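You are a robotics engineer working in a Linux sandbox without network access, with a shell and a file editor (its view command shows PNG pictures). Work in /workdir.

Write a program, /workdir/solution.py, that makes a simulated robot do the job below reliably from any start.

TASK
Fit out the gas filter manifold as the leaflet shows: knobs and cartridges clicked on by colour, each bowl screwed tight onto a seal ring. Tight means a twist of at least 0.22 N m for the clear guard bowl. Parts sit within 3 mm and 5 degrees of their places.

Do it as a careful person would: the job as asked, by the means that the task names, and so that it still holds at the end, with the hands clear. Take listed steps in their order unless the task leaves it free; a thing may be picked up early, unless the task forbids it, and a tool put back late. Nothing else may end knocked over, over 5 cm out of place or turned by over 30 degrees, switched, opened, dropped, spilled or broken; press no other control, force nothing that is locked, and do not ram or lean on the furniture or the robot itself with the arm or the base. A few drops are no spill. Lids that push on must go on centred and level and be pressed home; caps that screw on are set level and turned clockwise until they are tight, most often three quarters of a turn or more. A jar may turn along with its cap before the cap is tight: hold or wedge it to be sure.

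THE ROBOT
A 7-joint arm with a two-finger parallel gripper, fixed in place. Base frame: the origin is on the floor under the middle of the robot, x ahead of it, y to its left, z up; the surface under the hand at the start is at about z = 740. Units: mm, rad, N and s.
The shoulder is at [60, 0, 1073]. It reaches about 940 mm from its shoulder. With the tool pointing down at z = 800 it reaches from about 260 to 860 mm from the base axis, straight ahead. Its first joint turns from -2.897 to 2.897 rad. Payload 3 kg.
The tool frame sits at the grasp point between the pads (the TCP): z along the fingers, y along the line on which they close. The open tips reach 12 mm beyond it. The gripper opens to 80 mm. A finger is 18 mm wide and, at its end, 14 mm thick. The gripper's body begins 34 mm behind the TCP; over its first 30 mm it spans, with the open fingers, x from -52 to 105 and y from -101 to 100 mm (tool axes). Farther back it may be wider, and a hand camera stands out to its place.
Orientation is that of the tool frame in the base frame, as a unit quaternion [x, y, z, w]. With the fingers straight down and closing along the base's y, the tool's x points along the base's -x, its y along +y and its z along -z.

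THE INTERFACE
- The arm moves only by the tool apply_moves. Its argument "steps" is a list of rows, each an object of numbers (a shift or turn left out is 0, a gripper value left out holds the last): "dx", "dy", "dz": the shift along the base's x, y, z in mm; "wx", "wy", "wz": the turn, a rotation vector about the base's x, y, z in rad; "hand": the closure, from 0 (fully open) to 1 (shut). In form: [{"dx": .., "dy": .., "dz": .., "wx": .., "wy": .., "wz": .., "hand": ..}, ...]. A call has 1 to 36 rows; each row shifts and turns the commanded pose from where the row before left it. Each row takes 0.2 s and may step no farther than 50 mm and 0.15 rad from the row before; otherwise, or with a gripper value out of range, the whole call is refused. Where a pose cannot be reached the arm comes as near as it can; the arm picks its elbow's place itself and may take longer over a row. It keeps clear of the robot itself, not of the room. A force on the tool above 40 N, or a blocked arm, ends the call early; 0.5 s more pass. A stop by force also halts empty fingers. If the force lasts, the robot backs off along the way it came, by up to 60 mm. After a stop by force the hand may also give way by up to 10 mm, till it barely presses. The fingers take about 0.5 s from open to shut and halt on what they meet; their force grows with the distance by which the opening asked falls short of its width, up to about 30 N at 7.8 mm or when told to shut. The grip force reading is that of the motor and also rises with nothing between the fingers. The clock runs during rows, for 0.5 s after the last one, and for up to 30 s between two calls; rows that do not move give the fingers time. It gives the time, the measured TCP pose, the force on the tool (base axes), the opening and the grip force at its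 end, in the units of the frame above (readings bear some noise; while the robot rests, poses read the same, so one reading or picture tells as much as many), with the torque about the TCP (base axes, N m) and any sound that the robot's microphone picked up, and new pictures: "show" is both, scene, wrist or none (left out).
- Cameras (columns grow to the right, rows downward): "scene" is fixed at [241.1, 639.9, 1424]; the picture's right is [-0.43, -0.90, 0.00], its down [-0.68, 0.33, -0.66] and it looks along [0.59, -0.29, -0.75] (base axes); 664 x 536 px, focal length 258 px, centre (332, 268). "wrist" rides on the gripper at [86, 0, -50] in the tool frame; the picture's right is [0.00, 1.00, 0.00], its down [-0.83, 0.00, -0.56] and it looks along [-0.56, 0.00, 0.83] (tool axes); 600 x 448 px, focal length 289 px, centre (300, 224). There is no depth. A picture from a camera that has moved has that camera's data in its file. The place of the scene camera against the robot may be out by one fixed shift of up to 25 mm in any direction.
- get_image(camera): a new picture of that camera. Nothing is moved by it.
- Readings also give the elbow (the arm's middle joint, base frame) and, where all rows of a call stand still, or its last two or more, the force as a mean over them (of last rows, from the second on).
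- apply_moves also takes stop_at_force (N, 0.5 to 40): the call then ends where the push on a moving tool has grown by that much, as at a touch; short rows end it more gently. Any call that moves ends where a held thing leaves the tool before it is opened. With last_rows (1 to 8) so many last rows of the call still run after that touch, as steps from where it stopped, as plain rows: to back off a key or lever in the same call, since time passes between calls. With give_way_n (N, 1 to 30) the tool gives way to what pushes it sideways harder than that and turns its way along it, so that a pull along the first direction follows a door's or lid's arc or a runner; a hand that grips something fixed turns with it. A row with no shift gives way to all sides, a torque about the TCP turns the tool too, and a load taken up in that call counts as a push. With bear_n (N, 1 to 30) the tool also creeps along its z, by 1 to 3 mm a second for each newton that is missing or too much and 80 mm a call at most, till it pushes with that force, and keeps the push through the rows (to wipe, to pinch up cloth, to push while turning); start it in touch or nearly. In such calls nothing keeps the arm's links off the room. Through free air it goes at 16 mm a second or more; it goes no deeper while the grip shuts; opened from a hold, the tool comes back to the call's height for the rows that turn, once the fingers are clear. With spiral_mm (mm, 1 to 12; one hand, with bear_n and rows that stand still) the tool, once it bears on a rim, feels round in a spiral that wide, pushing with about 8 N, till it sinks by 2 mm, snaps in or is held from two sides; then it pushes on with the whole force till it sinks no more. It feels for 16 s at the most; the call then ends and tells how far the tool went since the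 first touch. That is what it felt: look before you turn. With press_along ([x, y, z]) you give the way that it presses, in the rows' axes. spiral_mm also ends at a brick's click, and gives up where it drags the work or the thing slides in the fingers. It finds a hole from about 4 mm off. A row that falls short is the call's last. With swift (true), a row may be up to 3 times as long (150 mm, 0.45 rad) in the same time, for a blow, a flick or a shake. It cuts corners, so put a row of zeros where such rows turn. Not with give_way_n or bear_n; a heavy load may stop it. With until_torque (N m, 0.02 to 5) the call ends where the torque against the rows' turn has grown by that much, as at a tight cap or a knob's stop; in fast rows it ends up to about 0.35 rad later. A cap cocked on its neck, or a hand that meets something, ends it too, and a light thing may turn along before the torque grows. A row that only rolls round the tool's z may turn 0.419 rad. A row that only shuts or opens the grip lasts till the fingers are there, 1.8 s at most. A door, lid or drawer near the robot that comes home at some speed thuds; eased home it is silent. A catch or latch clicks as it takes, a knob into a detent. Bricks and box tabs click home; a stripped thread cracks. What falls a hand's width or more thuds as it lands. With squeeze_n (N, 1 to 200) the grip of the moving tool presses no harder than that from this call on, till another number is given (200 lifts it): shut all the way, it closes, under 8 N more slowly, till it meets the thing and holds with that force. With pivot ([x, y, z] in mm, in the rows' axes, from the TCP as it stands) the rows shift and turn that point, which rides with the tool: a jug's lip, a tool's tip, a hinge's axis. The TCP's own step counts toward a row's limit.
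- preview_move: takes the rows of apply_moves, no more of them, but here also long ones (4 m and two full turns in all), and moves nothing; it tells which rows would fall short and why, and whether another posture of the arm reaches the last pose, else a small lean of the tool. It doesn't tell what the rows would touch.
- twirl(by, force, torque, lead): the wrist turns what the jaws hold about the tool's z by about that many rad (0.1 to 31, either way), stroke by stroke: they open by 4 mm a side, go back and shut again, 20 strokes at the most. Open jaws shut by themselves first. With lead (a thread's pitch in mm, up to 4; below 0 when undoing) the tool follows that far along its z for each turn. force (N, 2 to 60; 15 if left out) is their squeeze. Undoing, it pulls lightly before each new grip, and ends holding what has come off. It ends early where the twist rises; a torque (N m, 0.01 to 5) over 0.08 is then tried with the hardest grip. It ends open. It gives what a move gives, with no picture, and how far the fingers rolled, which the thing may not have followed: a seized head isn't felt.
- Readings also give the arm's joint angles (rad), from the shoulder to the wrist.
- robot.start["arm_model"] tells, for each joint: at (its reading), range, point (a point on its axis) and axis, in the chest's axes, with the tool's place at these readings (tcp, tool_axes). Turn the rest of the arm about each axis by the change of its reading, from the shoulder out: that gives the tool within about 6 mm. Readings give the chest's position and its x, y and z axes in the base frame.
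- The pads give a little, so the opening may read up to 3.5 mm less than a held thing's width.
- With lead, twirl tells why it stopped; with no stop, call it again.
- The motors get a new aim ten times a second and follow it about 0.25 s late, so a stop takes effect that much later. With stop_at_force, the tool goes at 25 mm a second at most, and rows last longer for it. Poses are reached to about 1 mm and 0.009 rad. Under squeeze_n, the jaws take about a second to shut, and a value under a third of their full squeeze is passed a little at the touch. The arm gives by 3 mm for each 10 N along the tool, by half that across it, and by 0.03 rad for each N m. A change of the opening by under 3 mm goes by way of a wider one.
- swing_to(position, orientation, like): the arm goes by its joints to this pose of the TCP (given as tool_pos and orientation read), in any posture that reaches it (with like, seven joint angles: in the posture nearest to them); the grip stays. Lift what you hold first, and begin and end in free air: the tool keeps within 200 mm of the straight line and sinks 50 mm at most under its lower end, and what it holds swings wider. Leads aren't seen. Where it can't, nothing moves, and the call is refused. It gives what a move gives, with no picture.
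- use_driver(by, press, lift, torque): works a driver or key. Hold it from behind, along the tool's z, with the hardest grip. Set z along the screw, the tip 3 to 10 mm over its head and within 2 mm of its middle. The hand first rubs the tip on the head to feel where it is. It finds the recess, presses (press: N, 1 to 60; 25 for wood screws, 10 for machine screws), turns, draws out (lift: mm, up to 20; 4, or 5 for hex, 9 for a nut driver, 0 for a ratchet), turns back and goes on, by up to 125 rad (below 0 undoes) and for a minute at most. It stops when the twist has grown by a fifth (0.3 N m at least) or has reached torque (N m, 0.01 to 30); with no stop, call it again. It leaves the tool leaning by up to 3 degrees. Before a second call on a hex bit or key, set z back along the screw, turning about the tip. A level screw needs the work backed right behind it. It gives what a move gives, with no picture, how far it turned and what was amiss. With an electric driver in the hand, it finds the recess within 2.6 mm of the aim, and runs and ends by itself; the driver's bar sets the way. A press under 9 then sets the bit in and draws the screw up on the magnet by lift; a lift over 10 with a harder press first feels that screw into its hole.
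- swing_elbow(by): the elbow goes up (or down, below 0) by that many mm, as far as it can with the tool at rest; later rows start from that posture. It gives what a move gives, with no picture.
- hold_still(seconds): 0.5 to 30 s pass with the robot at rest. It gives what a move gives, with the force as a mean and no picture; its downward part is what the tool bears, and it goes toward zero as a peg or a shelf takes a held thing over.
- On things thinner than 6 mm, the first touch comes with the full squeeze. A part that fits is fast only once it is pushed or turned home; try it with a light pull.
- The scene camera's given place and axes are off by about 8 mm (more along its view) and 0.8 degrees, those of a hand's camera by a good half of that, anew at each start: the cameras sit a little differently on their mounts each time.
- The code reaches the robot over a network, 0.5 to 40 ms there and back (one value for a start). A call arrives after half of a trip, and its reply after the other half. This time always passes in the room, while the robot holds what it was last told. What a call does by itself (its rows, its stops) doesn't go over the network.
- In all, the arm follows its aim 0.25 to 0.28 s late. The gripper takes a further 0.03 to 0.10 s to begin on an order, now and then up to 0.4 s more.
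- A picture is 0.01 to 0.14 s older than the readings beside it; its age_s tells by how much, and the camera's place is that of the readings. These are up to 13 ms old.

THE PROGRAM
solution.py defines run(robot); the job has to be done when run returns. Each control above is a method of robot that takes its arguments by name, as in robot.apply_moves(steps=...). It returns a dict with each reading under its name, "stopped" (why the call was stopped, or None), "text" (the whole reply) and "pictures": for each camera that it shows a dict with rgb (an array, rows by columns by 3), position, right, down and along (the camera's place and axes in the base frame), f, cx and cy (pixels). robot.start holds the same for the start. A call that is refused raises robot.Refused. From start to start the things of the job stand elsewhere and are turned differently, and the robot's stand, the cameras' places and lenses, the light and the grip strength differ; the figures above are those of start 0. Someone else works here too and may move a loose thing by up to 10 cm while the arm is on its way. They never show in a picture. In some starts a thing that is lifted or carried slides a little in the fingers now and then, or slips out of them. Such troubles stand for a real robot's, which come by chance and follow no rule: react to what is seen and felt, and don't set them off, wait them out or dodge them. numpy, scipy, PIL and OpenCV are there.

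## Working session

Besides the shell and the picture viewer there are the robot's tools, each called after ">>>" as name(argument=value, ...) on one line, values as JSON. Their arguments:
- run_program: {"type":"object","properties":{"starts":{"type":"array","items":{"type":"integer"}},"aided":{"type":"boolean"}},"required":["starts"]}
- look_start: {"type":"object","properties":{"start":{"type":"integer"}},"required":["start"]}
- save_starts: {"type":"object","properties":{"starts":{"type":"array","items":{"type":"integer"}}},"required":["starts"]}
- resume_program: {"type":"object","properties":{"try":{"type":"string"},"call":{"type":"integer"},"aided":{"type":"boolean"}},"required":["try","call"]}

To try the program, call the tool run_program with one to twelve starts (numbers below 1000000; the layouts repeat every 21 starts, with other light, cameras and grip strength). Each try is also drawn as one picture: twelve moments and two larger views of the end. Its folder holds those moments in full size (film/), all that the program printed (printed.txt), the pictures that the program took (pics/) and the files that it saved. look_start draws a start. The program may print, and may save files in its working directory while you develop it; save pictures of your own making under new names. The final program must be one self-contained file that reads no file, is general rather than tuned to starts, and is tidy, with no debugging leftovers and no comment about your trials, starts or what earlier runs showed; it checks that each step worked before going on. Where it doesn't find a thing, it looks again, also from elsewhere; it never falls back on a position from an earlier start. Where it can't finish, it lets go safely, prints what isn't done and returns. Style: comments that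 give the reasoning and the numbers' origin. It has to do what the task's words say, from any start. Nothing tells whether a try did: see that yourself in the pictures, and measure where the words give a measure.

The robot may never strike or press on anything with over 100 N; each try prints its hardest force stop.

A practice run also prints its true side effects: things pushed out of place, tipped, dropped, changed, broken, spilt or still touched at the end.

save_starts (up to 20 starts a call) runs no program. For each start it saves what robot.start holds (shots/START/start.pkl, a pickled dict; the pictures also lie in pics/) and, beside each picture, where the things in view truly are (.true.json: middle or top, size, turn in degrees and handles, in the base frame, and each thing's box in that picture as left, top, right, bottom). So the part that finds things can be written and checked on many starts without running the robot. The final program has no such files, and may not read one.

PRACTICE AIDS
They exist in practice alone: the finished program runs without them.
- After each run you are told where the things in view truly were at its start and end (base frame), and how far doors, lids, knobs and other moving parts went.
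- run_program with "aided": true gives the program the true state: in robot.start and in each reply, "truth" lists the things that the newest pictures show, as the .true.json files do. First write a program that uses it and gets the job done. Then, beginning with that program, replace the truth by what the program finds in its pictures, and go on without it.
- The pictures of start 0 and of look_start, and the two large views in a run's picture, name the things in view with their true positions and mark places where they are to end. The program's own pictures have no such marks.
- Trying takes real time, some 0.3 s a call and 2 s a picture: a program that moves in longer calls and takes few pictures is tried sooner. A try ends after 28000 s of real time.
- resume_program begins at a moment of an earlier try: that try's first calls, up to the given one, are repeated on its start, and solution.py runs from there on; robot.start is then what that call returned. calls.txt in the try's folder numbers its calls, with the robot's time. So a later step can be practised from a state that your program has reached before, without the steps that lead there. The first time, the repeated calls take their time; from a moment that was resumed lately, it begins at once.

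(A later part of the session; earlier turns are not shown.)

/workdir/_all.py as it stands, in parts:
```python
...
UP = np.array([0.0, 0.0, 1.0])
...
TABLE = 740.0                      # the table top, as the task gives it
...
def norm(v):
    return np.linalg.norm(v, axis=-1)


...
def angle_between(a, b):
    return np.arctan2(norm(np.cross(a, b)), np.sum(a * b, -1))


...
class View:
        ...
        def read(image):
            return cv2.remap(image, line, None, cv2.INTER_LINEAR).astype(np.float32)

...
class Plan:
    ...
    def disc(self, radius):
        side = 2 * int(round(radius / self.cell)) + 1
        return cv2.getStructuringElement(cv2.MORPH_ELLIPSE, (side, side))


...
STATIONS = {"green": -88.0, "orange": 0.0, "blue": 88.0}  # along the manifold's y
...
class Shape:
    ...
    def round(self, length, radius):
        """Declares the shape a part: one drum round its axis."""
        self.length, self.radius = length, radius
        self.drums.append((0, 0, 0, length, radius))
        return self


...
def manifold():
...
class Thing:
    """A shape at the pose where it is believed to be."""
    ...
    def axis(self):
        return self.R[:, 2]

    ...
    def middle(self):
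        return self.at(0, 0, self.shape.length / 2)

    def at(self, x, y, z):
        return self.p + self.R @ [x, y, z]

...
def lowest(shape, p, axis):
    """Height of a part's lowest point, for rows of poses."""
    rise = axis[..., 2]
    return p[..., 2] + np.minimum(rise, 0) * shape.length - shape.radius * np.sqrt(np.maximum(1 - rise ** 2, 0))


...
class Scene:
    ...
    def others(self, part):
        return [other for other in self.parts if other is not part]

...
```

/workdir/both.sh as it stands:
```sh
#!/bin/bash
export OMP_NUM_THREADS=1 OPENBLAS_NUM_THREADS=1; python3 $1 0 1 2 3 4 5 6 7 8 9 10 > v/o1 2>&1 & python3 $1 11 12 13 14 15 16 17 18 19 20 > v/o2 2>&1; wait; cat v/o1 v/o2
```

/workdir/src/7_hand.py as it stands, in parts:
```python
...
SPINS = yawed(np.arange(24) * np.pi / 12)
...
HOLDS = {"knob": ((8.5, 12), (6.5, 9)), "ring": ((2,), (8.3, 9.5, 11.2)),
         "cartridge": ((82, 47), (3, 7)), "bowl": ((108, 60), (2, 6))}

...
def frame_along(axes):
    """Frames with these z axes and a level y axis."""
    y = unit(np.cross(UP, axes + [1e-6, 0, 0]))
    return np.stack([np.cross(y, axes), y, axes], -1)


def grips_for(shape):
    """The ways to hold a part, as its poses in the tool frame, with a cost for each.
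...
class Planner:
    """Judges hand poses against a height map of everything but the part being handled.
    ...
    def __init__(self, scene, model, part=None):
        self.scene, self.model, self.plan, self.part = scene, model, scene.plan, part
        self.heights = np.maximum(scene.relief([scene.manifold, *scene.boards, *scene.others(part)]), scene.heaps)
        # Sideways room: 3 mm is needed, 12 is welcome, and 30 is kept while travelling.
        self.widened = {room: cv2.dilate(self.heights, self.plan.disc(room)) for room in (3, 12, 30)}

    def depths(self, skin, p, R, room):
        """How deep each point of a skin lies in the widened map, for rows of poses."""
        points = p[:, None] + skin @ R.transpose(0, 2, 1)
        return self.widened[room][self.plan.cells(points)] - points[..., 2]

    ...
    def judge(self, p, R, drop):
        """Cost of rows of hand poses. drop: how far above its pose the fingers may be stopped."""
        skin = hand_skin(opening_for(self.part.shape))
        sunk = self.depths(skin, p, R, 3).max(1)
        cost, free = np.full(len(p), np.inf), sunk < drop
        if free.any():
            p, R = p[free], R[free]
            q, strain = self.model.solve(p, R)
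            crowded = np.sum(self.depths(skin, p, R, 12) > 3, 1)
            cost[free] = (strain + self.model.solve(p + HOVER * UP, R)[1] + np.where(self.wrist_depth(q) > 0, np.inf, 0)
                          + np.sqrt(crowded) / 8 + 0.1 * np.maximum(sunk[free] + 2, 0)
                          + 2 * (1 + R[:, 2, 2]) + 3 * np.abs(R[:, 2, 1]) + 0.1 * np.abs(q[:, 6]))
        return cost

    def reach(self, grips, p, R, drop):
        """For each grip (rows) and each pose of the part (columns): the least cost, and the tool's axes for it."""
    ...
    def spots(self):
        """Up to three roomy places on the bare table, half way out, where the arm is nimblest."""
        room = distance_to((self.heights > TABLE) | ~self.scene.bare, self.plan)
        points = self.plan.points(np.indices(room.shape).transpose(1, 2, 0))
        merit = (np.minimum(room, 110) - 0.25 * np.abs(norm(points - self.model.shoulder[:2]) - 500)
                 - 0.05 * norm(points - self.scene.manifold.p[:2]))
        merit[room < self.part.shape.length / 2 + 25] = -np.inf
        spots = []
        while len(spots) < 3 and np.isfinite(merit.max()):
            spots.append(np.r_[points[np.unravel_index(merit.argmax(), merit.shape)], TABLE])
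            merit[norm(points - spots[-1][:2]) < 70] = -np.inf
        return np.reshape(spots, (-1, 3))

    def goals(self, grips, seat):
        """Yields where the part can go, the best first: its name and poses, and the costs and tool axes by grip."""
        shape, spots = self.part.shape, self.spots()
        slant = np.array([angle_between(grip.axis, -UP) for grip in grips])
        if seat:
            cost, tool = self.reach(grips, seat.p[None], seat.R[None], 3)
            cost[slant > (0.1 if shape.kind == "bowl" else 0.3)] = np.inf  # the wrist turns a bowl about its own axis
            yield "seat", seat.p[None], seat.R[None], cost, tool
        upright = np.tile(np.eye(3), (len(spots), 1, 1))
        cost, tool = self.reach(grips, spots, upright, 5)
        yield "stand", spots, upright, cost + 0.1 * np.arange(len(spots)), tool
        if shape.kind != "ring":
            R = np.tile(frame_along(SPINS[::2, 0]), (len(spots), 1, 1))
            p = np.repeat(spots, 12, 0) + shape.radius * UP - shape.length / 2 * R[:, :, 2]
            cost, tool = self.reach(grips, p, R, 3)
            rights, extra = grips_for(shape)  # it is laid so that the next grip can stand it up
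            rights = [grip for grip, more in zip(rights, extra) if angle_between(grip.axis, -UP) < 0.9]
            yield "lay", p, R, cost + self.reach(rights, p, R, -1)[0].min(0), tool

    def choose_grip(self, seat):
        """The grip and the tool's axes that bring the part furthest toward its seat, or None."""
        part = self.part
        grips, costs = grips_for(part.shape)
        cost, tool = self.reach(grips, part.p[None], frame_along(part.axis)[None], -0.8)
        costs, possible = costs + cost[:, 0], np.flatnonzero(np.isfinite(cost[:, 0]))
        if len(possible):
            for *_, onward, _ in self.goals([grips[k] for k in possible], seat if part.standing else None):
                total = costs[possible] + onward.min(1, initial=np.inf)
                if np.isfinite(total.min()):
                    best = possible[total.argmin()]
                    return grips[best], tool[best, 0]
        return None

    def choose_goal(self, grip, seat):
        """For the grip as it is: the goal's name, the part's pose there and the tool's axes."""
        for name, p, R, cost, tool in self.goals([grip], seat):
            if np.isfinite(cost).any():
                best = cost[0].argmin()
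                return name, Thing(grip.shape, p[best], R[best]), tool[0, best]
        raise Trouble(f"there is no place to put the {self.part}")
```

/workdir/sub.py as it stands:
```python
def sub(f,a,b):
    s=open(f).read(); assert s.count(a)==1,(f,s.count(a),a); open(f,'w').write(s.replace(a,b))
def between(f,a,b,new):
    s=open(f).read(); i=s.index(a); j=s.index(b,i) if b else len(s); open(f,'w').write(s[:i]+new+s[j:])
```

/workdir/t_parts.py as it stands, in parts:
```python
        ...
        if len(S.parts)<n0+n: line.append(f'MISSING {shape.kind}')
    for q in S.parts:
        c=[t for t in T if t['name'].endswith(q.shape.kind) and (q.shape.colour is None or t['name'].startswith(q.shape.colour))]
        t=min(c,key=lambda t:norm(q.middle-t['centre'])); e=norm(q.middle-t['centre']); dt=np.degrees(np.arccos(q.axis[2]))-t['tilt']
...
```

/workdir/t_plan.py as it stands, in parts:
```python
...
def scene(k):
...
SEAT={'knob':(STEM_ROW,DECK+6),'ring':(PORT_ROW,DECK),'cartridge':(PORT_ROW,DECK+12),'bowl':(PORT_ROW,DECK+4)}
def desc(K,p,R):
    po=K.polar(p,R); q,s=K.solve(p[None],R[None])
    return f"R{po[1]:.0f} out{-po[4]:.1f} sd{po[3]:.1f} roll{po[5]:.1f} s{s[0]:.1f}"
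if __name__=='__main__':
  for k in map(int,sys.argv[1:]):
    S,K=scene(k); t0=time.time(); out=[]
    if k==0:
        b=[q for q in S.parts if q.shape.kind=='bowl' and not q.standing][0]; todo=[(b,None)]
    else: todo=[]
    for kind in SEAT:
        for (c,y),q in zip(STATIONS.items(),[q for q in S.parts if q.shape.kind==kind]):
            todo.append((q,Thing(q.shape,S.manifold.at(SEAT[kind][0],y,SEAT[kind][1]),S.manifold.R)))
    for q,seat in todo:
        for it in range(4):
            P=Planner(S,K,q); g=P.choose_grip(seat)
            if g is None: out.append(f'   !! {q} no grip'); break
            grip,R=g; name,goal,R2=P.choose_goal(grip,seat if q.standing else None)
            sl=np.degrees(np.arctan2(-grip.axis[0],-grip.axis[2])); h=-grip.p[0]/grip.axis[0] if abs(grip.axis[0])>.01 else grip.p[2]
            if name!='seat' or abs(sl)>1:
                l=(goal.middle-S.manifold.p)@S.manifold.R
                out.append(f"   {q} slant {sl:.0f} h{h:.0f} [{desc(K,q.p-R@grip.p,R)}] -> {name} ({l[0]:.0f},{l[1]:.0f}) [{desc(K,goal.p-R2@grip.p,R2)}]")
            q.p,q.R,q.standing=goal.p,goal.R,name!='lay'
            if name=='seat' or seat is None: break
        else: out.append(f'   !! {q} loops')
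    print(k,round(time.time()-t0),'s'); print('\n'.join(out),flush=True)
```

View /workdir/v/a.png

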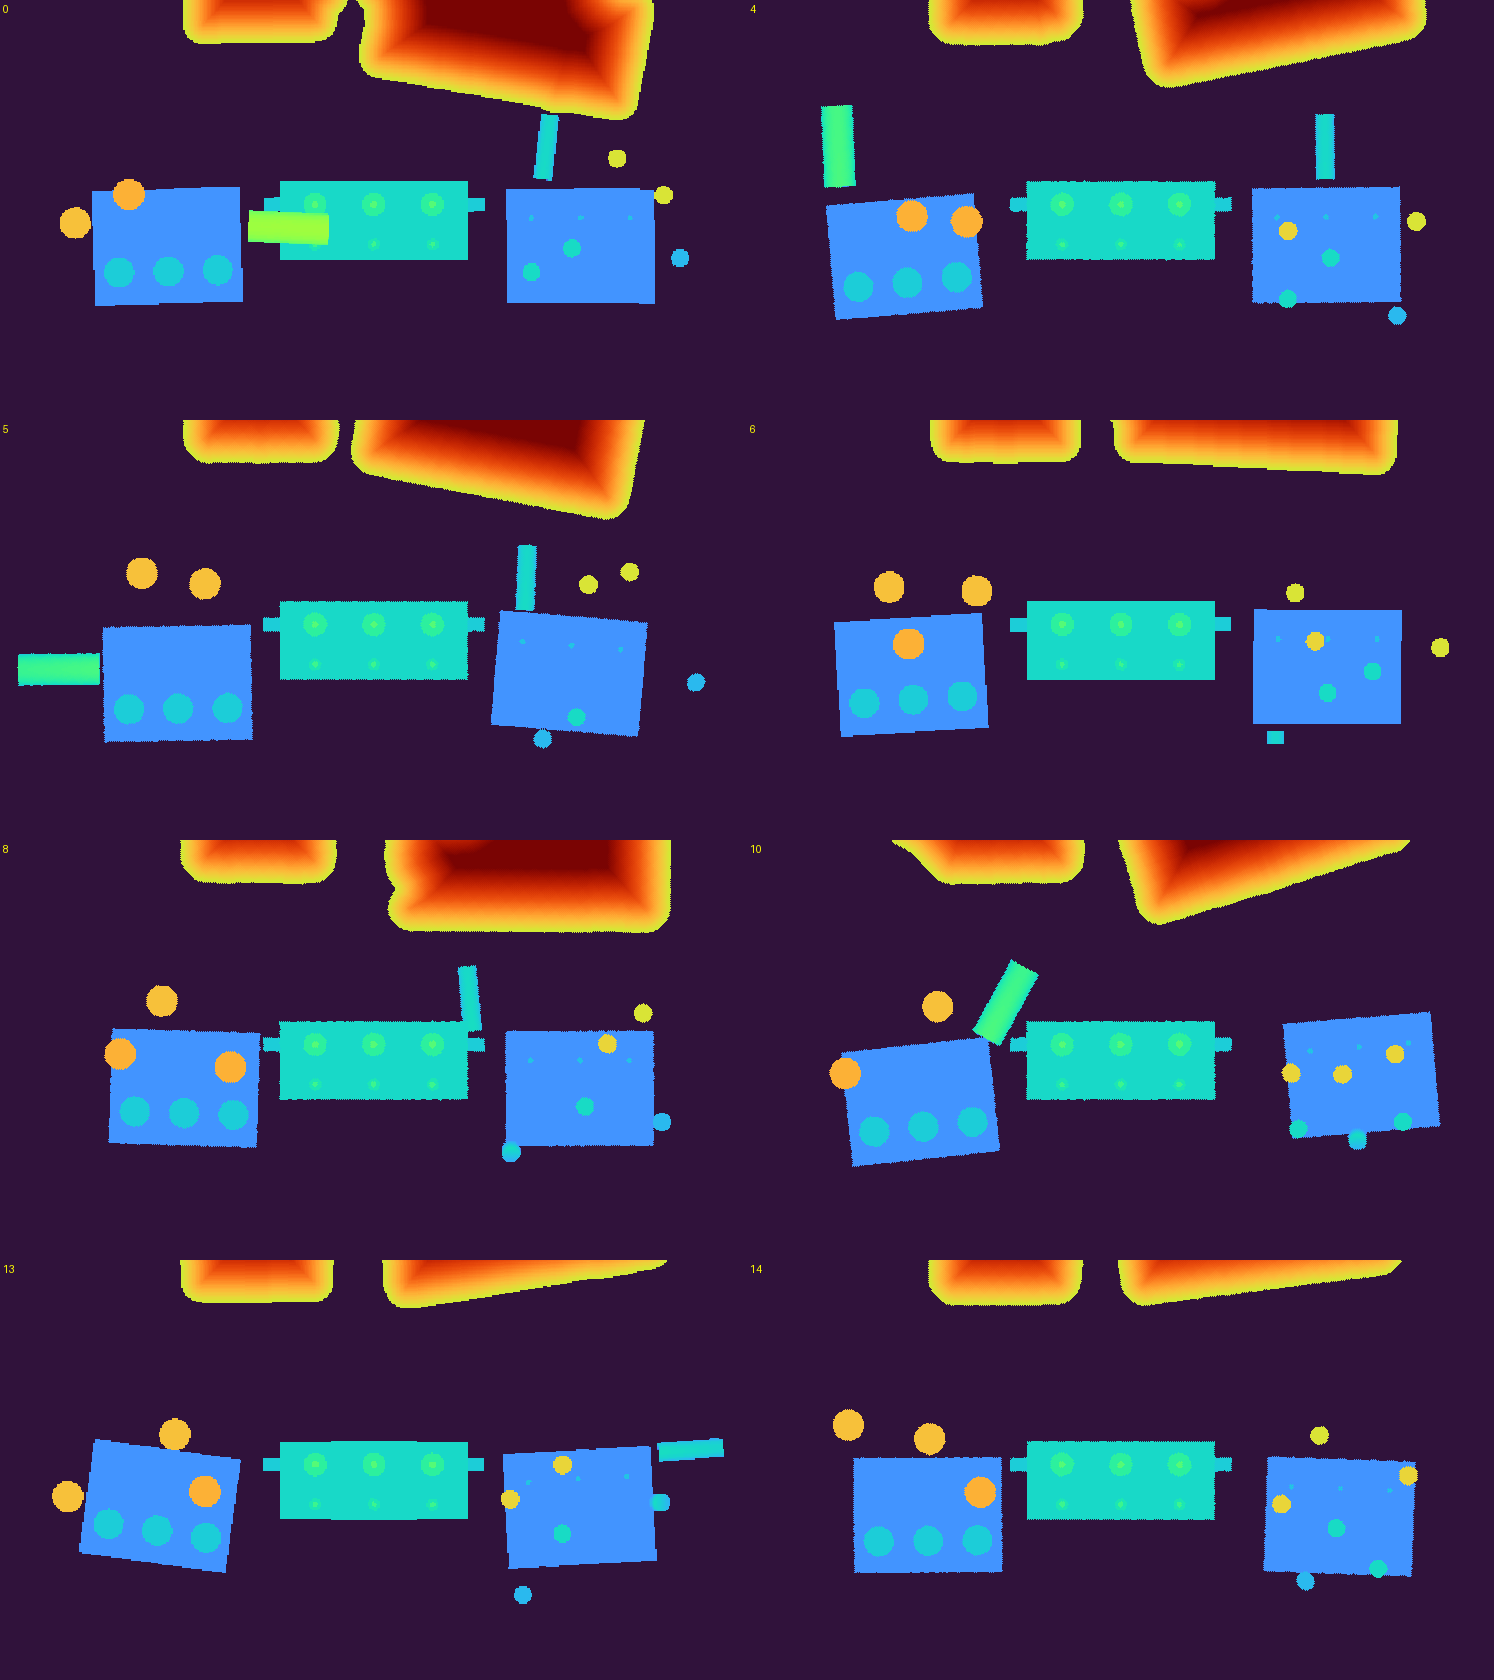

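```bash
cd /workdir; python3 - <<'E'
from sub import *
f='src/7_hand.py'
sub(f,'''"cartridge": ((82, 47), (3, 7)), "bowl": ((108, 60), (2, 6))}''','''"cartridge": ((82, 47, 20), (3, 7)), "bowl": ((108, 60, 30), (2, 6))}''')
sub(f,'''        # Sideways room: 3 mm is needed, 12 is welcome, and 30 is kept while travelling.
        self.widened = {room: cv2.dilate(self.heights, self.plan.disc(room)) for room in (3, 12, 30)}
''','''        # Sideways room: 2 mm is needed, 6 and 14 are welcome, and 30 is kept while travelling.
        self.widened = {room: cv2.dilate(self.heights, self.plan.disc(room)) for room in (2, 6, 14, 30)}
''')
sub(f,"sunk = self.depths(skin, p, R, 3).max(1)","sunk = self.depths(skin, p, R, 2).max(1)")
sub(f,"crowded = np.sum(self.depths(skin, p, R, 12) > 3, 1)","crowded = sum(np.sqrt(np.sum(self.depths(skin, p, R, room) > 3, 1)) for room in (6, 14))")
sub(f,"np.sqrt(crowded) / 8","crowded / 10")
between(f,"    def goals(self","    def choose_grip",'''    def rests(self, spots, tilt):
        """Poses of the part on the spots, tipped by that angle toward each of twelve sides."""
        shape = self.part.shape
        axes = np.tile(SPINS[::2 if tilt else 24] @ [np.sin(tilt), 0, np.cos(tilt)], (len(spots), 1))
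        p = np.repeat(spots, 12 if tilt else 1, 0) - shape.length / 2 * axes
        p[:, 2] += TABLE - lowest(shape, p, axes)
        return p, frame_along(axes)

    def goals(self, grips, seat):
        """Yields where the part can go, the best first: a name, its poses, and costs and tool axes by grip."""
        shape, spots = self.part.shape, self.spots()
        if seat:
            cost, tool = self.reach(grips, seat.p[None], seat.R[None], 3)
            slant = np.array([[angle_between(grip.axis, -UP)] for grip in grips])
            yield "seat", seat.p[None], seat.R[None], cost + 4 * slant, tool
        # A knob is so squat that it falls back on its foot from up to 1 rad.
        for tilt in (0, 0.3, 0.55) if shape.kind == "knob" else (0,):
            poses = self.rests(spots, tilt)
            yield "stand", *poses, *self.reach(grips, *poses, 5)
        if shape.kind != "ring":  # last, it is laid so that a grip from its top end suits next
            poses = self.rests(spots, np.pi / 2)
            cost, tool = self.reach(grips, *poses, 3)
            from_top = [grip for grip in grips_for(shape)[0] if angle_between(grip.axis, -UP) < 1.1]
            yield "lay", *poses, cost + self.reach(from_top, *poses, -0.8)[0].min(0), tool

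''')
between(f,"    def choose_grip","    def choose_goal",'''    def choose_grip(self, seat):
        """The grip and the tool's axes that bring the part furthest toward its seat, or None."""
        part = self.part
        grips, costs = grips_for(part.shape)
        cost, tool = self.reach(grips, part.p[None], frame_along(part.axis)[None], -0.8)
        costs, possible = costs + cost[:, 0], np.flatnonzero(np.isfinite(cost[:, 0]))
        if len(possible):
            for *_, onward, _ in self.goals([grips[k] for k in possible], seat if part.standing else None):
                total = costs[possible] + onward.min(1, initial=np.inf)
                if np.isfinite(total.min()):
                    best = possible[total.argmin()]
                    return grips[best], tool[best, 0]
        return None

''')
s=open('t_plan.py').read(); s=s[:s.index("if __name__")]+'''
if __name__=='__main__':
  for k in map(int,sys.argv[1:]):
    S,K=scene(k); t0=time.time(); out=[]
    def move(q,seat):
        P=Planner(S,K,q); g=P.choose_grip(seat)
        if g is None: return None
        grip,R=g; name,goal,R2=P.choose_goal(grip,seat if q.standing else None)
        sl=np.degrees(np.arctan2(-grip.axis[0],-grip.axis[2])); h=-grip.p[0]/grip.axis[0] if abs(grip.axis[0])>.01 else grip.p[2]
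        if name!='seat' or abs(sl)>1:
            l=(goal.middle-S.manifold.p)@S.manifold.R
            out.append(f"   {'' if seat else 'ASIDE '}{q} sl{sl:.0f} h{h:.0f} [{desc(K,q.p-R@grip.p,R)}] -> {name} {np.degrees(np.arccos(goal.axis[2])):.0f} ({l[0]:.0f},{l[1]:.0f}) [{desc(K,goal.p-R2@grip.p,R2)}]")
        q.p,q.R,q.standing=goal.p,goal.R,name!='lay'
        if name=='stand': q.R=np.eye(3); q.p[2]=TABLE
        q.fitted=name=='seat'
        return name
    if k==0: move([q for q in S.parts if q.shape.kind=='bowl' and not q.standing][0],None)
    for kind in SEAT:
        free=list(STATIONS)
        for it in range(12):
            todo=sorted([q for q in S.parts if q.shape.kind==kind and not q.fitted],key=lambda q:(not q.standing,norm(q.p-K.shoulder)))
            if not todo: break
            for q in todo:
                c=q.shape.colour or free[0]
                r=move(q,Thing(q.shape,S.manifold.at(SEAT[kind][0],STATIONS[c],SEAT[kind][1]),S.manifold.R))
                if r=='seat': free.remove(c)
                if r: break
            else:
                for o in sorted([o for o in S.others(todo[0]) if not o.fitted],key=lambda o:norm(o.middle-todo[0].middle)-o.middle[2]):
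                    if move(o,None): break
        else: out.append(f'   !! {kind} loops')
    print(k,round(time.time()-t0),'s'); print('\\n'.join(out),flush=True)
'''
open('t_plan.py','w').write(s)
E
./both.sh t_plan.py | grep -v '^$'
```

```text
0 32 s
   ASIDE bowl sl-105 h60 [R665 out-0.2 sd-0.2 roll0.9 s0.0] -> lay 90 (-152,109) [R544 out-0.1 sd0.3 roll-1.3 s0.0]
   ring sl15 h2 [R795 out0.3 sd-0.0 roll-0.2 s0.0] -> seat 0 (24,88) [R670 out0.2 sd-0.2 roll-0.8 s0.0]
   green cartridge sl90 h20 [R632 out-0.0 sd0.0 roll-0.1 s0.0] -> lay 90 (-148,-514) [R446 out-0.0 sd-0.0 roll0.0 s0.4]
   green cartridge sl45 h82 [R513 out-0.8 sd-0.0 roll0.0 s0.0] -> stand 0 (-148,-514) [R475 out-0.2 sd0.7 roll1.9 s0.0]
   bowl sl30 h108 [R860 out0.5 sd-0.0 roll-0.0 s0.0] -> seat 0 (24,-88) [R599 out0.3 sd0.4 roll1.0 s0.0]
   bowl sl-45 h108 [R894 out0.7 sd-0.3 roll2.8 s0.5] -> seat 0 (24,0) [R630 out0.1 sd-0.8 roll1.7 s0.0]
   bowl sl45 h108 [R531 out0.2 sd-0.8 roll1.8 s0.3] -> stand 0 (-152,109) [R544 out-0.0 sd0.8 roll1.6 s0.0]
1 18 s
   blue knob sl-30 h12 [R435 out-0.1 sd0.5 roll-1.3 s0.0] -> seat 0 (-36,88) [R554 out-0.2 sd0.5 roll-1.1 s0.0]
   ring sl-15 h2 [R600 out-0.0 sd-0.3 roll1.5 s0.0] -> seat 0 (24,-88) [R541 out-0.3 sd0.1 roll-0.2 s0.0]
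   ring sl-15 h2 [R658 out0.1 sd-0.2 roll2.0 s0.0] -> seat 0 (24,0) [R568 out-0.2 sd0.1 roll-0.4 s0.0]
   ring sl15 h2 [R721 out0.1 sd-0.2 roll-1.2 s0.0] -> seat 0 (24,88) [R605 out-0.1 sd0.3 roll1.8 s0.0]
2 18 s
   orange knob sl-15 h12 [R385 out-0.2 sd0.1 roll-0.5 s0.0] -> seat 0 (-36,-0) [R492 out-0.3 sd0.0 roll-0.1 s0.0]
   ring sl-15 h2 [R578 out0.0 sd-0.3 roll1.6 s0.0] -> seat 0 (24,-88) [R532 out-0.3 sd0.0 roll-0.1 s0.0]
3 29 s
   blue knob sl-15 h12 [R445 out0.1 sd-0.3 roll1.9 s0.4] -> seat 0 (-36,88) [R529 out-0.2 sd0.1 roll-0.5 s0.0]
   orange knob sl-45 h12 [R376 out-0.3 sd-0.1 roll0.2 s0.0] -> stand 0 (-140,-512) [R503 out-0.8 sd0.0 roll-0.0 s0.0]
   bowl sl15 h108 [R811 out0.3 sd0.0 roll0.0 s0.0] -> seat 0 (24,-0) [R548 out0.2 sd-0.2 roll-0.8 s0.0]
   bowl sl105 h60 [R793 out0.2 sd-0.1 roll-0.6 s0.0] -> lay 90 (-140,-512) [R498 out-0.1 sd0.3 roll1.8 s0.0]
   bowl sl45 h108 [R488 out0.1 sd-0.8 roll1.7 s0.3] -> stand 0 (-140,-512) [R499 out-0.2 sd0.8 roll1.8 s0.0]
4 107 s
   blue knob sl-15 h12 [R545 out-0.2 sd0.2 roll-0.9 s0.0] -> seat 0 (-36,88) [R573 out-0.3 sd-0.0 roll0.1 s0.0]
   ring sl15 h2 [R605 out0.2 sd-0.2 roll-0.9 s0.2] -> seat 0 (24,-88) [R593 out-0.2 sd0.2 roll2.3 s0.0]
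   ring sl15 h2 [R648 out0.1 sd-0.3 roll-1.3 s0.0] -> seat 0 (24,0) [R605 out-0.1 sd0.2 roll2.2 s0.0]
   blue cartridge sl75 h47 [R701 out-0.3 sd-0.1 roll0.3 s0.0] -> lay 90 (-153,116) [R478 out-0.1 sd0.3 roll-1.3 s0.0]
   blue cartridge sl75 h47 [R478 out-0.1 sd0.3 roll-1.3 s0.0] -> lay 90 (-153,116) [R478 out-0.1 sd0.3 roll-1.3 s0.0]
   blue cartridge sl75 h47 [R478 out-0.1 sd0.3 roll-1.3 s0.0] -> lay 90 (-153,116) [R478 out-0.1 sd0.3 roll-1.3 s0.0]
   blue cartridge sl75 h47 [R478 out-0.1 sd0.3 roll-1.3 s0.0] -> lay 90 (-153,116) [R478 out-0.1 sd0.3 roll-1.3 s0.0]
   blue cartridge sl75 h47 [R478 out-0.1 sd0.3 roll-1.3 s0.0] -> lay 90 (-153,116) [R478 out-0.1 sd0.3 roll-1.3 s0.0]
   blue cartridge sl75 h47 [R478 out-0.1 sd0.3 roll-1.3 s0.0] -> lay 90 (-153,116) [R478 out-0.1 sd0.3 roll-1.3 s0.0]
   blue cartridge sl75 h47 [R478 out-0.1 sd0.3 roll-1.3 s0.0] -> lay 90 (-153,116) [R478 out-0.1 sd0.3 roll-1.3 s0.0]
   blue cartridge sl75 h47 [R478 out-0.1 sd0.3 roll-1.3 s0.0] -> lay 90 (-153,116) [R478 out-0.1 sd0.3 roll-1.3 s0.0]
   blue cartridge sl75 h47 [R478 out-0.1 sd0.3 roll-1.3 s0.0] -> lay 90 (-153,116) [R478 out-0.1 sd0.3 roll-1.3 s0.0]
   blue cartridge sl75 h47 [R478 out-0.1 sd0.3 roll-1.3 s0.0] -> lay 90 (-153,116) [R478 out-0.1 sd0.3 roll-1.3 s0.0]
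   !! cartridge loops
   bowl sl-120 h30 [R847 out0.4 sd-0.3 roll2.5 s0.5] -> lay 90 (-149,-518) [R575 out-0.0 sd-0.5 roll1.5 s0.0]
   bowl sl45 h108 [R575 out-0.1 sd0.8 roll-1.5 s0.0] -> stand 0 (-149,-518) [R574 out0.0 sd0.8 roll1.6 s0.0]
5 37 s
   green cartridge sl75 h47 [R667 out-0.3 sd-0.0 roll0.1 s0.0] -> lay 90 (-151,89) [R482 out-0.1 sd-0.3 roll1.3 s0.0]
   green cartridge sl45 h82 [R494 out-0.3 sd-0.7 roll1.2 s0.0] -> stand 0 (-151,19) [R452 out-0.1 sd0.8 roll1.7 s0.0]
   bowl sl15 h108 [R835 out0.3 sd-0.0 roll-0.1 s0.1] -> seat 0 (24,-0) [R611 out0.2 sd0.1 roll0.5 s0.0]
   bowl sl105 h60 [R816 out0.2 sd0.1 roll0.7 s0.3] -> lay 90 (-151,-52) [R429 out-0.0 sd0.3 roll1.6 s0.2]
   bowl sl45 h108 [R431 out-0.1 sd-0.8 roll1.5 s0.1] -> stand 0 (-151,89) [R483 out-0.2 sd0.8 roll1.8 s0.0]
6 30 s
   blue knob sl-15 h12 [R474 out0.1 sd0.2 roll-2.0 s0.5] -> seat 0 (-36,88) [R622 out-0.3 sd0.0 roll-0.1 s0.0]
   orange knob sl-105 h12 [R404 out-0.3 sd0.0 roll-0.1 s0.0] -> lay 90 (-152,110) [R542 out-0.1 sd0.3 roll-1.3 s0.0]
   orange knob sl45 h12 [R541 out0.2 sd-0.8 roll1.9 s0.3] -> stand 17 (-152,110) [R543 out0.1 sd0.5 roll1.3 s0.0]
   ring sl-15 h2 [R734 out-0.0 sd-0.3 roll1.5 s0.0] -> seat 0 (24,0) [R632 out-0.2 sd0.1 roll-0.4 s0.0]
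   bowl sl30 h108 [R873 out0.5 sd0.0 roll0.0 s0.1] -> seat 0 (24,88) [R670 out0.4 sd-0.4 roll-0.8 s0.0]
7 22 s
   blue knob sl-15 h12 [R398 out-0.3 sd0.0 roll-0.0 s0.0] -> seat 0 (-36,88) [R597 out-0.3 sd-0.1 roll0.3 s0.0]
   orange knob sl-45 h12 [R417 out-0.2 sd-0.0 roll0.1 s0.0] -> stand 0 (-151,89) [R502 out-0.3 sd-0.7 roll1.2 s0.0]
   bowl sl15 h108 [R851 out0.3 sd0.0 roll0.1 s0.7] -> seat 0 (24,-0) [R611 out0.2 sd0.2 roll0.7 s0.0]
   bowl sl-45 h108 [R901 out0.8 sd-0.2 roll2.9 s0.8] -> seat 0 (24,88) [R648 out-0.5 sd-0.6 roll0.8 s0.0]
8 30 s
   orange knob sl-45 h12 [R436 out-0.2 sd-0.0 roll0.1 s0.0] -> stand 0 (-152,86) [R480 out-0.2 sd-0.8 roll1.3 s0.0]
   ring sl15 h2 [R652 out0.1 sd-0.2 roll-1.0 s0.0] -> seat 0 (24,-88) [R598 out-0.2 sd0.2 roll2.3 s0.0]
   ring sl-15 h2 [R706 out0.1 sd-0.3 roll1.8 s0.0] -> seat 0 (24,-0) [R614 out-0.3 sd-0.0 roll0.0 s0.0]
   ASIDE bowl sl-0 h110 [R667 out0.0 sd0.0 roll-0.1 s0.0] -> stand 0 (-152,86) [R478 out0.0 sd0.0 roll0.0 s0.0]
   green cartridge sl90 h47 [R661 out-0.0 sd-0.0 roll0.1 s0.0] -> lay 90 (-154,-514) [R553 out-0.0 sd0.0 roll-0.1 s0.0]
   green cartridge sl45 h82 [R593 out-0.8 sd0.1 roll-0.1 s0.0] -> stand 0 (-154,-514) [R554 out-0.2 sd0.8 roll1.8 s0.0]
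   bowl sl15 h108 [R806 out0.3 sd-0.0 roll-0.1 s0.0] -> seat 0 (24,88) [R638 out0.2 sd0.1 roll0.4 s0.0]
9 66 s
   green knob sl-30 h12 [R563 out0.0 sd0.5 roll-1.7 s0.0] -> seat 0 (-36,-88) [R534 out-0.5 sd-0.0 roll0.0 s0.0]
   ASIDE green cartridge sl-0 h85 [R590 out0.0 sd0.0 roll0.9 s0.0] -> stand 0 (-151,93) [R500 out0.0 sd0.0 roll-0.1 s0.0]
   ASIDE blue cartridge sl-0 h85 [R588 out0.0 sd0.0 roll-0.1 s0.0] -> stand 0 (-151,-513) [R504 out0.0 sd0.0 roll0.1 s0.0]
   ASIDE orange cartridge sl-0 h85 [R612 out0.0 sd0.0 roll0.1 s0.0] -> stand 0 (-63,-532) [R586 out0.0 sd0.0 roll0.1 s0.0]
   ASIDE blue cartridge sl-0 h85 [R504 out0.0 sd0.0 roll0.1 s0.0] -> stand 0 (-159,-505) [R493 out0.0 sd0.0 roll0.1 s0.0]
   ASIDE blue cartridge sl-0 h85 [R493 out0.0 sd0.0 roll0.1 s0.0] -> stand 0 (-159,-505) [R493 out0.0 sd0.0 roll0.1 s0.0]
   ASIDE blue cartridge sl-0 h85 [R493 out0.0 sd0.0 roll0.1 s0.0] -> stand 0 (-159,-505) [R493 out0.0 sd0.0 roll0.1 s0.0]
   ASIDE blue cartridge sl-0 h85 [R493 out0.0 sd0.0 roll0.1 s0.0] -> stand 0 (-159,-505) [R493 out0.0 sd0.0 roll0.1 s0.0]
   ASIDE blue cartridge sl-0 h85 [R493 out0.0 sd0.0 roll0.1 s0.0] -> stand 0 (-159,-505) [R493 out0.0 sd0.0 roll0.1 s0.0]
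   ASIDE blue cartridge sl-0 h85 [R493 out0.0 sd0.0 roll0.1 s0.0] -> stand 0 (-159,-505) [R493 out0.0 sd0.0 roll0.1 s0.0]
   ASIDE blue cartridge sl-0 h85 [R493 out0.0 sd0.0 roll0.1 s0.0] -> stand 0 (-159,-505) [R493 out0.0 sd0.0 roll0.1 s0.0]
   !! knob loops
   ring sl-15 h2 [R654 out0.1 sd-0.3 roll1.8 s0.0] -> seat 0 (24,-88) [R591 out-0.3 sd0.1 roll-0.2 s0.0]
   ring sl-15 h2 [R709 out-0.1 sd-0.2 roll1.0 s0.0] -> seat 0 (24,-0) [R615 out-0.2 sd0.1 roll-0.3 s0.0]
   bowl sl15 h108 [R808 out0.3 sd0.0 roll0.1 s0.0] -> seat 0 (24,-0) [R612 out0.2 sd-0.2 roll-0.9 s0.0]
   bowl sl-45 h108 [R906 out0.7 sd-0.2 roll2.8 s1.1] -> seat 0 (24,88) [R648 out-0.5 sd-0.6 roll0.8 s0.0]
10 33 s
   orange knob sl15 h8 [R578 out0.2 sd-0.1 roll-0.6 s0.6] -> seat 0 (-36,0) [R649 out0.1 sd-0.2 roll-1.0 s0.0]
   blue knob sl-30 h12 [R588 out-0.0 sd-0.0 roll0.4 s0.0] -> stand 0 (-152,-168) [R521 out-0.5 sd0.1 roll-0.2 s0.0]
   ring sl15 h2 [R760 out0.3 sd0.0 roll0.0 s0.0] -> seat 0 (24,88) [R728 out0.3 sd0.1 roll0.2 s0.0]
   bowl sl30 h108 [R856 out0.5 sd0.0 roll0.1 s0.0] -> seat 0 (24,-88) [R695 out0.3 sd-0.4 roll-0.9 s0.0]
   bowl sl30 h108 [R858 out0.5 sd0.0 roll0.0 s0.0] -> seat 0 (24,0) [R707 out0.3 sd-0.4 roll-1.0 s0.0]
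   !! bowl loops
11 30 s
   orange knob sl15 h12 [R500 out0.2 sd-0.2 roll-0.9 s0.6] -> seat 0 (-36,-0) [R539 out0.0 sd0.3 roll1.5 s0.0]
   blue knob sl-90 h8 [R431 out-0.0 sd-0.0 roll0.2 s0.4] -> lay 90 (-152,102) [R477 out-0.0 sd0.0 roll1.5 s0.3]
   blue knob sl-75 h8 [R477 out0.0 sd0.3 roll1.5 s0.2] -> stand 32 (-152,102) [R477 out-0.1 sd-0.8 roll1.5 s0.0]
   ring sl-15 h2 [R658 out-0.1 sd-0.3 roll1.3 s0.0] -> seat 0 (24,0) [R599 out-0.3 sd0.1 roll-0.3 s0.0]
   bowl sl105 h30 [R819 out0.2 sd0.2 roll0.7 s0.5] -> lay 90 (-152,102) [R476 out-0.0 sd0.3 roll1.6 s0.1]
   bowl sl45 h108 [R483 out-0.1 sd-0.8 roll1.4 s0.0] -> stand 0 (-152,102) [R477 out-0.2 sd0.8 roll1.8 s0.0]
12 22 s
   orange knob sl30 h12 [R487 out0.2 sd0.5 roll1.1 s0.5] -> seat 0 (-36,-0) [R571 out-0.4 sd0.3 roll2.5 s0.0]
   blue knob sl15 h12 [R531 out0.2 sd0.2 roll0.7 s0.7] -> seat 0 (-36,88) [R605 out0.1 sd0.2 roll1.1 s0.0]
   bowl sl15 h108 [R828 out0.3 sd0.0 roll0.0 s0.0] -> seat 0 (24,-0) [R625 out0.2 sd0.1 roll0.5 s0.0]
   bowl sl-120 h30 [R824 out0.4 sd-0.3 roll2.5 s0.0] -> lay 90 (-152,-66) [R440 out-0.1 sd-0.5 roll1.4 s0.0]
   bowl sl45 h108 [R438 out-0.1 sd0.8 roll-1.5 s0.1] -> stand 0 (-151,75) [R501 out-0.2 sd0.8 roll1.8 s0.0]
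13 18 s
   orange knob sl-15 h12 [R334 out-0.3 sd0.0 roll-0.1 s0.4] -> seat 0 (-36,-0) [R534 out-0.3 sd-0.0 roll0.0 s0.0]
   green knob sl-15 h12 [R501 out-0.1 sd0.2 roll1.9 s0.0] -> stand 0 (-151,99) [R501 out-0.3 sd0.0 roll-0.0 s0.0]
   ring sl15 h2 [R655 out0.2 sd-0.2 roll-0.9 s0.0] -> seat 0 (24,-88) [R555 out-0.2 sd0.1 roll2.8 s0.0]
   ring sl-15 h2 [R724 out-0.2 sd-0.1 roll0.4 s0.0] -> seat 0 (24,0) [R588 out-0.2 sd0.1 roll-0.5 s0.0]
   ring sl15 h2 [R784 out0.2 sd0.1 roll0.3 s0.0] -> seat 0 (24,88) [R628 out0.1 sd-0.2 roll-1.1 s0.0]
   orange cartridge sl45 h82 [R609 out-0.4 sd0.7 roll-1.1 s0.0] -> stand 0 (-152,29) [R453 out-0.1 sd0.8 roll1.7 s0.0]
   bowl sl-30 h108 [R860 out0.5 sd-0.2 roll2.7 s0.0] -> seat 0 (24,88) [R630 out-0.5 sd-0.1 roll0.2 s0.0]
14 20 s
   blue knob sl-15 h12 [R544 out-0.2 sd0.2 roll-0.9 s0.0] -> seat 0 (-36,88) [R566 out-0.2 sd-0.1 roll0.4 s0.0]
   ASIDE bowl sl-0 h110 [R632 out0.0 sd0.0 roll0.0 s0.0] -> stand 0 (-151,87) [R457 out0.0 sd0.0 roll0.1 s0.0]
   bowl sl15 h108 [R826 out0.3 sd0.0 roll0.1 s0.0] -> seat 0 (24,88) [R621 out0.2 sd-0.1 roll-0.6 s0.0]
15 28 s
   orange knob sl-75 h12 [R481 out0.2 sd0.1 roll0.5 s0.9] -> stand 32 (-152,77) [R500 out-0.1 sd-0.8 roll1.5 s0.0]
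   blue knob sl-30 h12 [R523 out-0.0 sd-0.0 roll0.4 s0.1] -> stand 0 (-152,77) [R503 out-0.5 sd0.1 roll-0.1 s0.0]
   ring sl15 h2 [R621 out0.1 sd-0.2 roll-1.1 s0.0] -> seat 0 (24,-88) [R639 out0.2 sd-0.2 roll-0.8 s0.1]
   bowl sl30 h108 [R862 out0.5 sd0.1 roll0.1 s0.0] -> seat 0 (24,0) [R650 out-0.3 sd0.4 roll2.2 s0.0]
   bowl sl105 h30 [R807 out0.2 sd-0.1 roll-0.6 s0.0] -> lay 90 (-151,7) [R481 out-0.0 sd0.3 roll1.7 s0.0]
   bowl sl45 h108 [R480 out-0.1 sd-0.8 roll1.5 s0.0] -> stand 0 (-152,77) [R500 out-0.1 sd0.8 roll1.7 s0.0]
16 22 s
   ring sl-15 h2 [R646 out0.0 sd-0.3 roll1.6 s0.0] -> seat 0 (24,-88) [R590 out-0.2 sd0.1 roll-0.5 s0.0]
   bowl sl-30 h108 [R861 out0.5 sd-0.2 roll2.7 s0.0] -> seat 0 (24,88) [R648 out-0.5 sd-0.0 roll0.0 s0.0]
17 31 s
   ring sl15 h2 [R689 out0.2 sd0.2 roll0.8 s0.0] -> seat 0 (24,88) [R620 out0.1 sd-0.2 roll-1.1 s0.0]
   bowl sl105 h30 [R814 out0.2 sd-0.1 roll-0.5 s0.1] -> lay 90 (-151,-30) [R426 out-0.0 sd0.3 roll1.7 s0.1]
   bowl sl45 h108 [R421 out-0.0 sd-0.8 roll1.5 s0.1] -> stand 0 (-151,111) [R468 out-0.2 sd0.7 roll1.9 s0.0]
18 25 s
   blue knob sl-15 h12 [R394 out0.1 sd0.2 roll-2.0 s1.2] -> seat 0 (-36,88) [R582 out-0.3 sd-0.0 roll0.1 s0.0]
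   bowl sl15 h108 [R841 out0.3 sd-0.0 roll-0.0 s0.3] -> seat 0 (24,-0) [R584 out0.2 sd0.2 roll0.8 s0.0]
   bowl sl-45 h108 [R909 out0.8 sd-0.1 roll3.1 s1.3] -> seat 0 (24,88) [R630 out-0.6 sd-0.5 roll0.7 s0.0]
19 46 s
   ring sl15 h2 [R654 out0.2 sd0.2 roll0.8 s0.1] -> seat 0 (24,-88) [R605 out-0.2 sd0.2 roll2.4 s0.0]
   ASIDE bowl sl-0 h110 [R746 out0.0 sd0.0 roll0.0 s0.0] -> stand 0 (-151,5) [R465 out0.0 sd0.0 roll0.1 s0.0]
   blue cartridge sl90 h47 [R646 out-0.0 sd-0.0 roll0.2 s0.0] -> lay 90 (-150,-514) [R523 out-0.0 sd0.0 roll-0.1 s0.2]
   blue cartridge sl45 h82 [R563 out-0.8 sd0.1 roll-0.1 s0.0] -> stand 0 (-150,-514) [R524 out-0.1 sd0.8 roll1.7 s0.0]
   bowl sl15 h108 [R849 out0.3 sd0.0 roll0.1 s0.6] -> seat 0 (24,0) [R625 out0.2 sd0.1 roll0.5 s0.0]
   bowl sl-105 h60 [R801 out0.2 sd-0.1 roll2.6 s0.0] -> lay 90 (-151,76) [R500 out-0.1 sd0.3 roll-1.4 s0.0]
   bowl sl45 h108 [R493 out0.1 sd-0.8 roll1.7 s0.2] -> stand 0 (-151,76) [R501 out-0.2 sd0.8 roll1.8 s0.0]
20 20 s
   ring sl15 h2 [R657 out0.2 sd0.2 roll0.8 s0.1] -> seat 0 (24,-88) [R589 out-0.1 sd0.2 roll2.2 s0.0]
   ring sl15 h2 [R700 out0.2 sd-0.2 roll-0.9 s0.0] -> seat 0 (24,0) [R610 out0.1 sd-0.2 roll-1.1 s0.0]
   bowl sl30 h108 [R891 out0.5 sd0.0 roll0.0 s1.1] -> seat 0 (24,88) [R648 out-0.2 sd0.5 roll1.9 s0.0]
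```

```bash
cd /workdir; python3 - <<'E'
from sub import *
f='src/7_hand.py'
between(f,"    def rests(self","    def choose_grip",'''    def rests(self, spots, tilt):
        """Poses of the part on the spots, tipped by that angle toward each of twelve sides."""
        shape = self.part.shape
        axes = np.tile(SPINS[::2 if tilt else 24] @ [np.sin(tilt), 0, np.cos(tilt)], (len(spots), 1))
        p = np.repeat(spots, 12 if tilt else 1, 0) - shape.length / 2 * axes
        p[:, 2] += TABLE - lowest(shape, p, axes)
        return p, frame_along(axes)

    def stands(self, grips, spots):
        """Poses, costs and tool axes for standing the part up. A knob is so squat that it may be let go tipped."""
        tilts = (0, 0.3, 0.55) if self.part.shape.kind == "knob" else (0,)
        p, R = map(np.concatenate, zip(*(self.rests(spots, tilt) for tilt in tilts)))
        cost, tool = self.reach(grips, p, R, 5)
        return p, R, cost + 4 * angle_between(R[:, :, 2], UP), tool

    def goals(self, grips, seat):
        """Yields where the part can go, the best first: a name, its poses, and costs and tool axes by grip."""
        if seat:
            cost, tool = self.reach(grips, seat.p[None], seat.R[None], 3)
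            slant = np.array([[angle_between(grip.axis, -UP)] for grip in grips])
            yield "seat", seat.p[None], seat.R[None], cost + 4 * slant, tool
        spots = self.spots()
        yield "stand", *self.stands(grips, spots)
        if self.part.shape.kind != "ring":  # last, it is laid so that the next grip can stand it up
            poses = self.rests(spots, np.pi / 2)
            cost, tool = self.reach(grips, *poses, 3)
            next_grips = [grip for grip in grips_for(self.part.shape)[0] if angle_between(grip.axis, -UP) < 1.4]
            last = self.stands(next_grips, spots[:1])[2].min(1, initial=np.inf, keepdims=True)
            yield "lay", *poses, cost + (self.reach(next_grips, *poses, -0.8)[0] + last).min(0), tool

''')
sub(f,"- 0.05 * norm(points - self.scene.manifold.p[:2]))","- 0.12 * norm(points - self.scene.manifold.p[:2]))")
s=open('t_plan.py').read()
s=s.replace("if k==0: move([q for q in S.parts if q.shape.kind=='bowl' and not q.standing][0],None)","""for q in S.parts:
        if not q.standing and min(norm(q.middle-S.manifold.at(24,y,26)) for y in (-88,0,88))<150: move(q,None)""")
s=s.replace("if move(o,None): break","if norm(o.middle-todo[0].middle)<170 and move(o,None): break")
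open('t_plan.py','w').write(s)
E
./both.sh t_plan.py | grep -v '^$' | grep -v 'seat 0'
```

```text
0 48 s
   ASIDE bowl sl-105 h60 [R665 out-0.2 sd-0.2 roll0.9 s0.0] -> lay 90 (-152,109) [R544 out0.1 sd0.3 roll-1.8 s0.1]
   green cartridge sl90 h20 [R632 out-0.0 sd0.0 roll-0.1 s0.0] -> lay 90 (-148,-514) [R446 out-0.0 sd-0.0 roll0.0 s0.4]
   green cartridge sl45 h82 [R513 out-0.8 sd-0.0 roll0.0 s0.0] -> stand 0 (-148,-514) [R475 out-0.2 sd0.7 roll1.9 s0.0]
   bowl sl45 h108 [R557 out-0.2 sd-0.7 roll1.3 s0.0] -> stand 0 (-152,109) [R544 out-0.0 sd0.8 roll1.6 s0.0]
1 14 s
2 16 s
3 42 s
   orange knob sl-45 h12 [R376 out-0.3 sd-0.1 roll0.2 s0.0] -> stand 0 (-153,94) [R434 out-0.3 sd-0.7 roll1.2 s0.0]
   bowl sl105 h60 [R793 out0.2 sd-0.1 roll-0.6 s0.0] -> lay 90 (-153,94) [R432 out0.0 sd0.3 roll1.5 s0.3]
   bowl sl45 h108 [R441 out-0.2 sd-0.8 roll1.3 s0.0] -> stand 0 (-153,94) [R433 out-0.1 sd0.8 roll1.7 s0.0]
4 40 s
   blue cartridge sl75 h47 [R701 out-0.3 sd-0.1 roll0.3 s0.0] -> lay 90 (-153,116) [R478 out-0.1 sd-0.3 roll1.3 s0.0]
   blue cartridge sl45 h82 [R489 out-0.3 sd-0.7 roll1.2 s0.0] -> stand 0 (-153,116) [R479 out-0.2 sd0.8 roll1.9 s0.0]
   bowl sl-120 h30 [R847 out0.4 sd-0.3 roll2.5 s0.5] -> lay 90 (-153,116) [R487 out-0.2 sd0.5 roll-1.2 s0.0]
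   bowl sl45 h108 [R467 out0.1 sd-0.8 roll1.7 s0.3] -> stand 0 (-153,116) [R478 out-0.2 sd0.8 roll1.8 s0.0]
5 37 s
   green cartridge sl75 h47 [R667 out-0.3 sd-0.0 roll0.1 s0.0] -> lay 90 (-151,89) [R482 out-0.1 sd-0.3 roll1.3 s0.0]
   green cartridge sl45 h82 [R494 out-0.3 sd-0.7 roll1.2 s0.0] -> stand 0 (-151,19) [R452 out-0.1 sd0.8 roll1.7 s0.0]
   bowl sl105 h30 [R793 out0.2 sd0.2 roll0.7 s0.0] -> lay 90 (-151,89) [R475 out0.1 sd0.3 roll1.4 s0.3]
   bowl sl45 h108 [R498 out-0.3 sd-0.7 roll1.2 s0.0] -> stand 0 (-151,89) [R483 out-0.2 sd0.8 roll1.8 s0.0]
6 61 s
   orange knob sl-105 h12 [R404 out-0.3 sd0.0 roll-0.1 s0.0] -> lay 90 (-152,110) [R543 out0.1 sd0.3 roll-1.8 s0.1]
   orange knob sl45 h12 [R545 out-0.2 sd-0.8 roll1.3 s0.0] -> stand 17 (-152,110) [R543 out0.1 sd0.5 roll1.3 s0.0]
7 35 s
   orange knob sl-45 h12 [R417 out-0.2 sd-0.0 roll0.1 s0.0] -> stand 0 (-151,89) [R502 out-0.3 sd-0.7 roll1.2 s0.0]
8 47 s
   ASIDE green cartridge sl90 h47 [R661 out-0.0 sd-0.0 roll0.1 s0.0] -> lay 90 (-151,14) [R448 out-0.0 sd-0.0 roll1.5 s0.4]
   orange knob sl-45 h12 [R436 out-0.2 sd-0.0 roll0.1 s0.0] -> stand 0 (-174,129) [R486 out-0.5 sd-0.6 roll0.9 s0.0]
   ASIDE bowl sl-0 h110 [R667 out0.0 sd0.0 roll-0.1 s0.0] -> stand 0 (165,75) [R767 out0.0 sd0.0 roll-0.0 s0.0]
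   green cartridge sl45 h82 [R455 out-0.2 sd-0.8 roll1.4 s0.0] -> stand 0 (-151,14) [R449 out-0.1 sd0.8 roll1.7 s0.0]
9 185 s
   !! knob loops
10 38 s
   blue knob sl-30 h12 [R588 out-0.0 sd-0.0 roll0.4 s0.0] -> stand 0 (-153,13) [R543 out-0.5 sd-0.1 roll0.2 s0.0]
   !! bowl loops
11 75 s
   blue knob sl-90 h8 [R431 out-0.0 sd-0.0 roll0.2 s0.4] -> lay 90 (-152,102) [R477 out0.0 sd-0.0 roll-1.6 s0.3]
   blue knob sl45 h12 [R478 out-0.1 sd-0.8 roll1.5 s0.0] -> stand 17 (-152,102) [R477 out0.0 sd0.5 roll1.5 s0.0]
   bowl sl105 h30 [R819 out0.2 sd0.2 roll0.7 s0.5] -> lay 90 (-152,102) [R476 out-0.0 sd0.3 roll1.6 s0.1]
   bowl sl45 h108 [R483 out-0.1 sd-0.8 roll1.4 s0.0] -> stand 0 (-152,102) [R477 out-0.2 sd0.8 roll1.8 s0.0]
12 22 s
   bowl sl-120 h30 [R824 out0.4 sd-0.3 roll2.5 s0.0] -> lay 90 (-152,-66) [R440 out-0.1 sd-0.5 roll1.4 s0.0]
   bowl sl45 h108 [R438 out-0.1 sd0.8 roll-1.5 s0.1] -> stand 0 (-151,75) [R501 out-0.2 sd0.8 roll1.8 s0.0]
13 43 s
   green knob sl-15 h12 [R501 out-0.1 sd0.2 roll1.9 s0.0] -> stand 0 (-151,99) [R501 out-0.3 sd0.0 roll-0.0 s0.0]
   orange cartridge sl45 h82 [R609 out-0.4 sd0.7 roll-1.1 s0.0] -> stand 0 (-152,29) [R453 out-0.1 sd0.8 roll1.7 s0.0]
14 21 s
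   ASIDE bowl sl-0 h110 [R632 out0.0 sd0.0 roll0.0 s0.0] -> stand 0 (-151,87) [R457 out0.0 sd0.0 roll0.1 s0.0]
15 47 s
   orange knob sl-75 h12 [R481 out0.2 sd0.1 roll0.5 s0.9] -> stand 32 (-152,77) [R500 out-0.1 sd-0.8 roll1.5 s0.0]
   blue knob sl-30 h12 [R523 out-0.0 sd-0.0 roll0.4 s0.1] -> stand 0 (-152,77) [R503 out-0.5 sd0.1 roll-0.1 s0.0]
   bowl sl105 h30 [R807 out0.2 sd-0.1 roll-0.6 s0.0] -> lay 90 (-151,7) [R481 out-0.0 sd0.3 roll1.7 s0.0]
   bowl sl45 h108 [R480 out-0.1 sd-0.8 roll1.5 s0.0] -> stand 0 (-152,77) [R500 out-0.1 sd0.8 roll1.7 s0.0]
16 20 s
17 34 s
   bowl sl105 h30 [R814 out0.2 sd-0.1 roll-0.5 s0.1] -> lay 90 (-151,-33) [R426 out-0.0 sd0.3 roll1.7 s0.1]
   bowl sl45 h108 [R420 out-0.0 sd-0.8 roll1.5 s0.2] -> stand 0 (-151,109) [R466 out-0.0 sd0.8 roll1.6 s0.0]
18 18 s
19 42 s
   ASIDE bowl sl-0 h110 [R746 out0.0 sd0.0 roll0.0 s0.0] -> stand 0 (-151,5) [R465 out0.0 sd0.0 roll0.1 s0.0]
   blue cartridge sl90 h47 [R646 out-0.0 sd-0.0 roll0.2 s0.0] -> lay 90 (-150,-514) [R523 out-0.0 sd0.0 roll-0.1 s0.2]
   blue cartridge sl45 h82 [R563 out-0.8 sd0.1 roll-0.1 s0.0] -> stand 0 (-150,-514) [R524 out-0.1 sd0.8 roll1.7 s0.0]
   bowl sl-105 h60 [R801 out0.2 sd-0.1 roll2.6 s0.0] -> lay 90 (-152,-66) [R438 out-0.0 sd-0.3 roll1.5 s0.2]
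   bowl sl45 h108 [R438 out-0.1 sd0.8 roll-1.5 s0.1] -> stand 0 (-151,76) [R501 out-0.2 sd0.8 roll1.8 s0.0]
20 14 s
```

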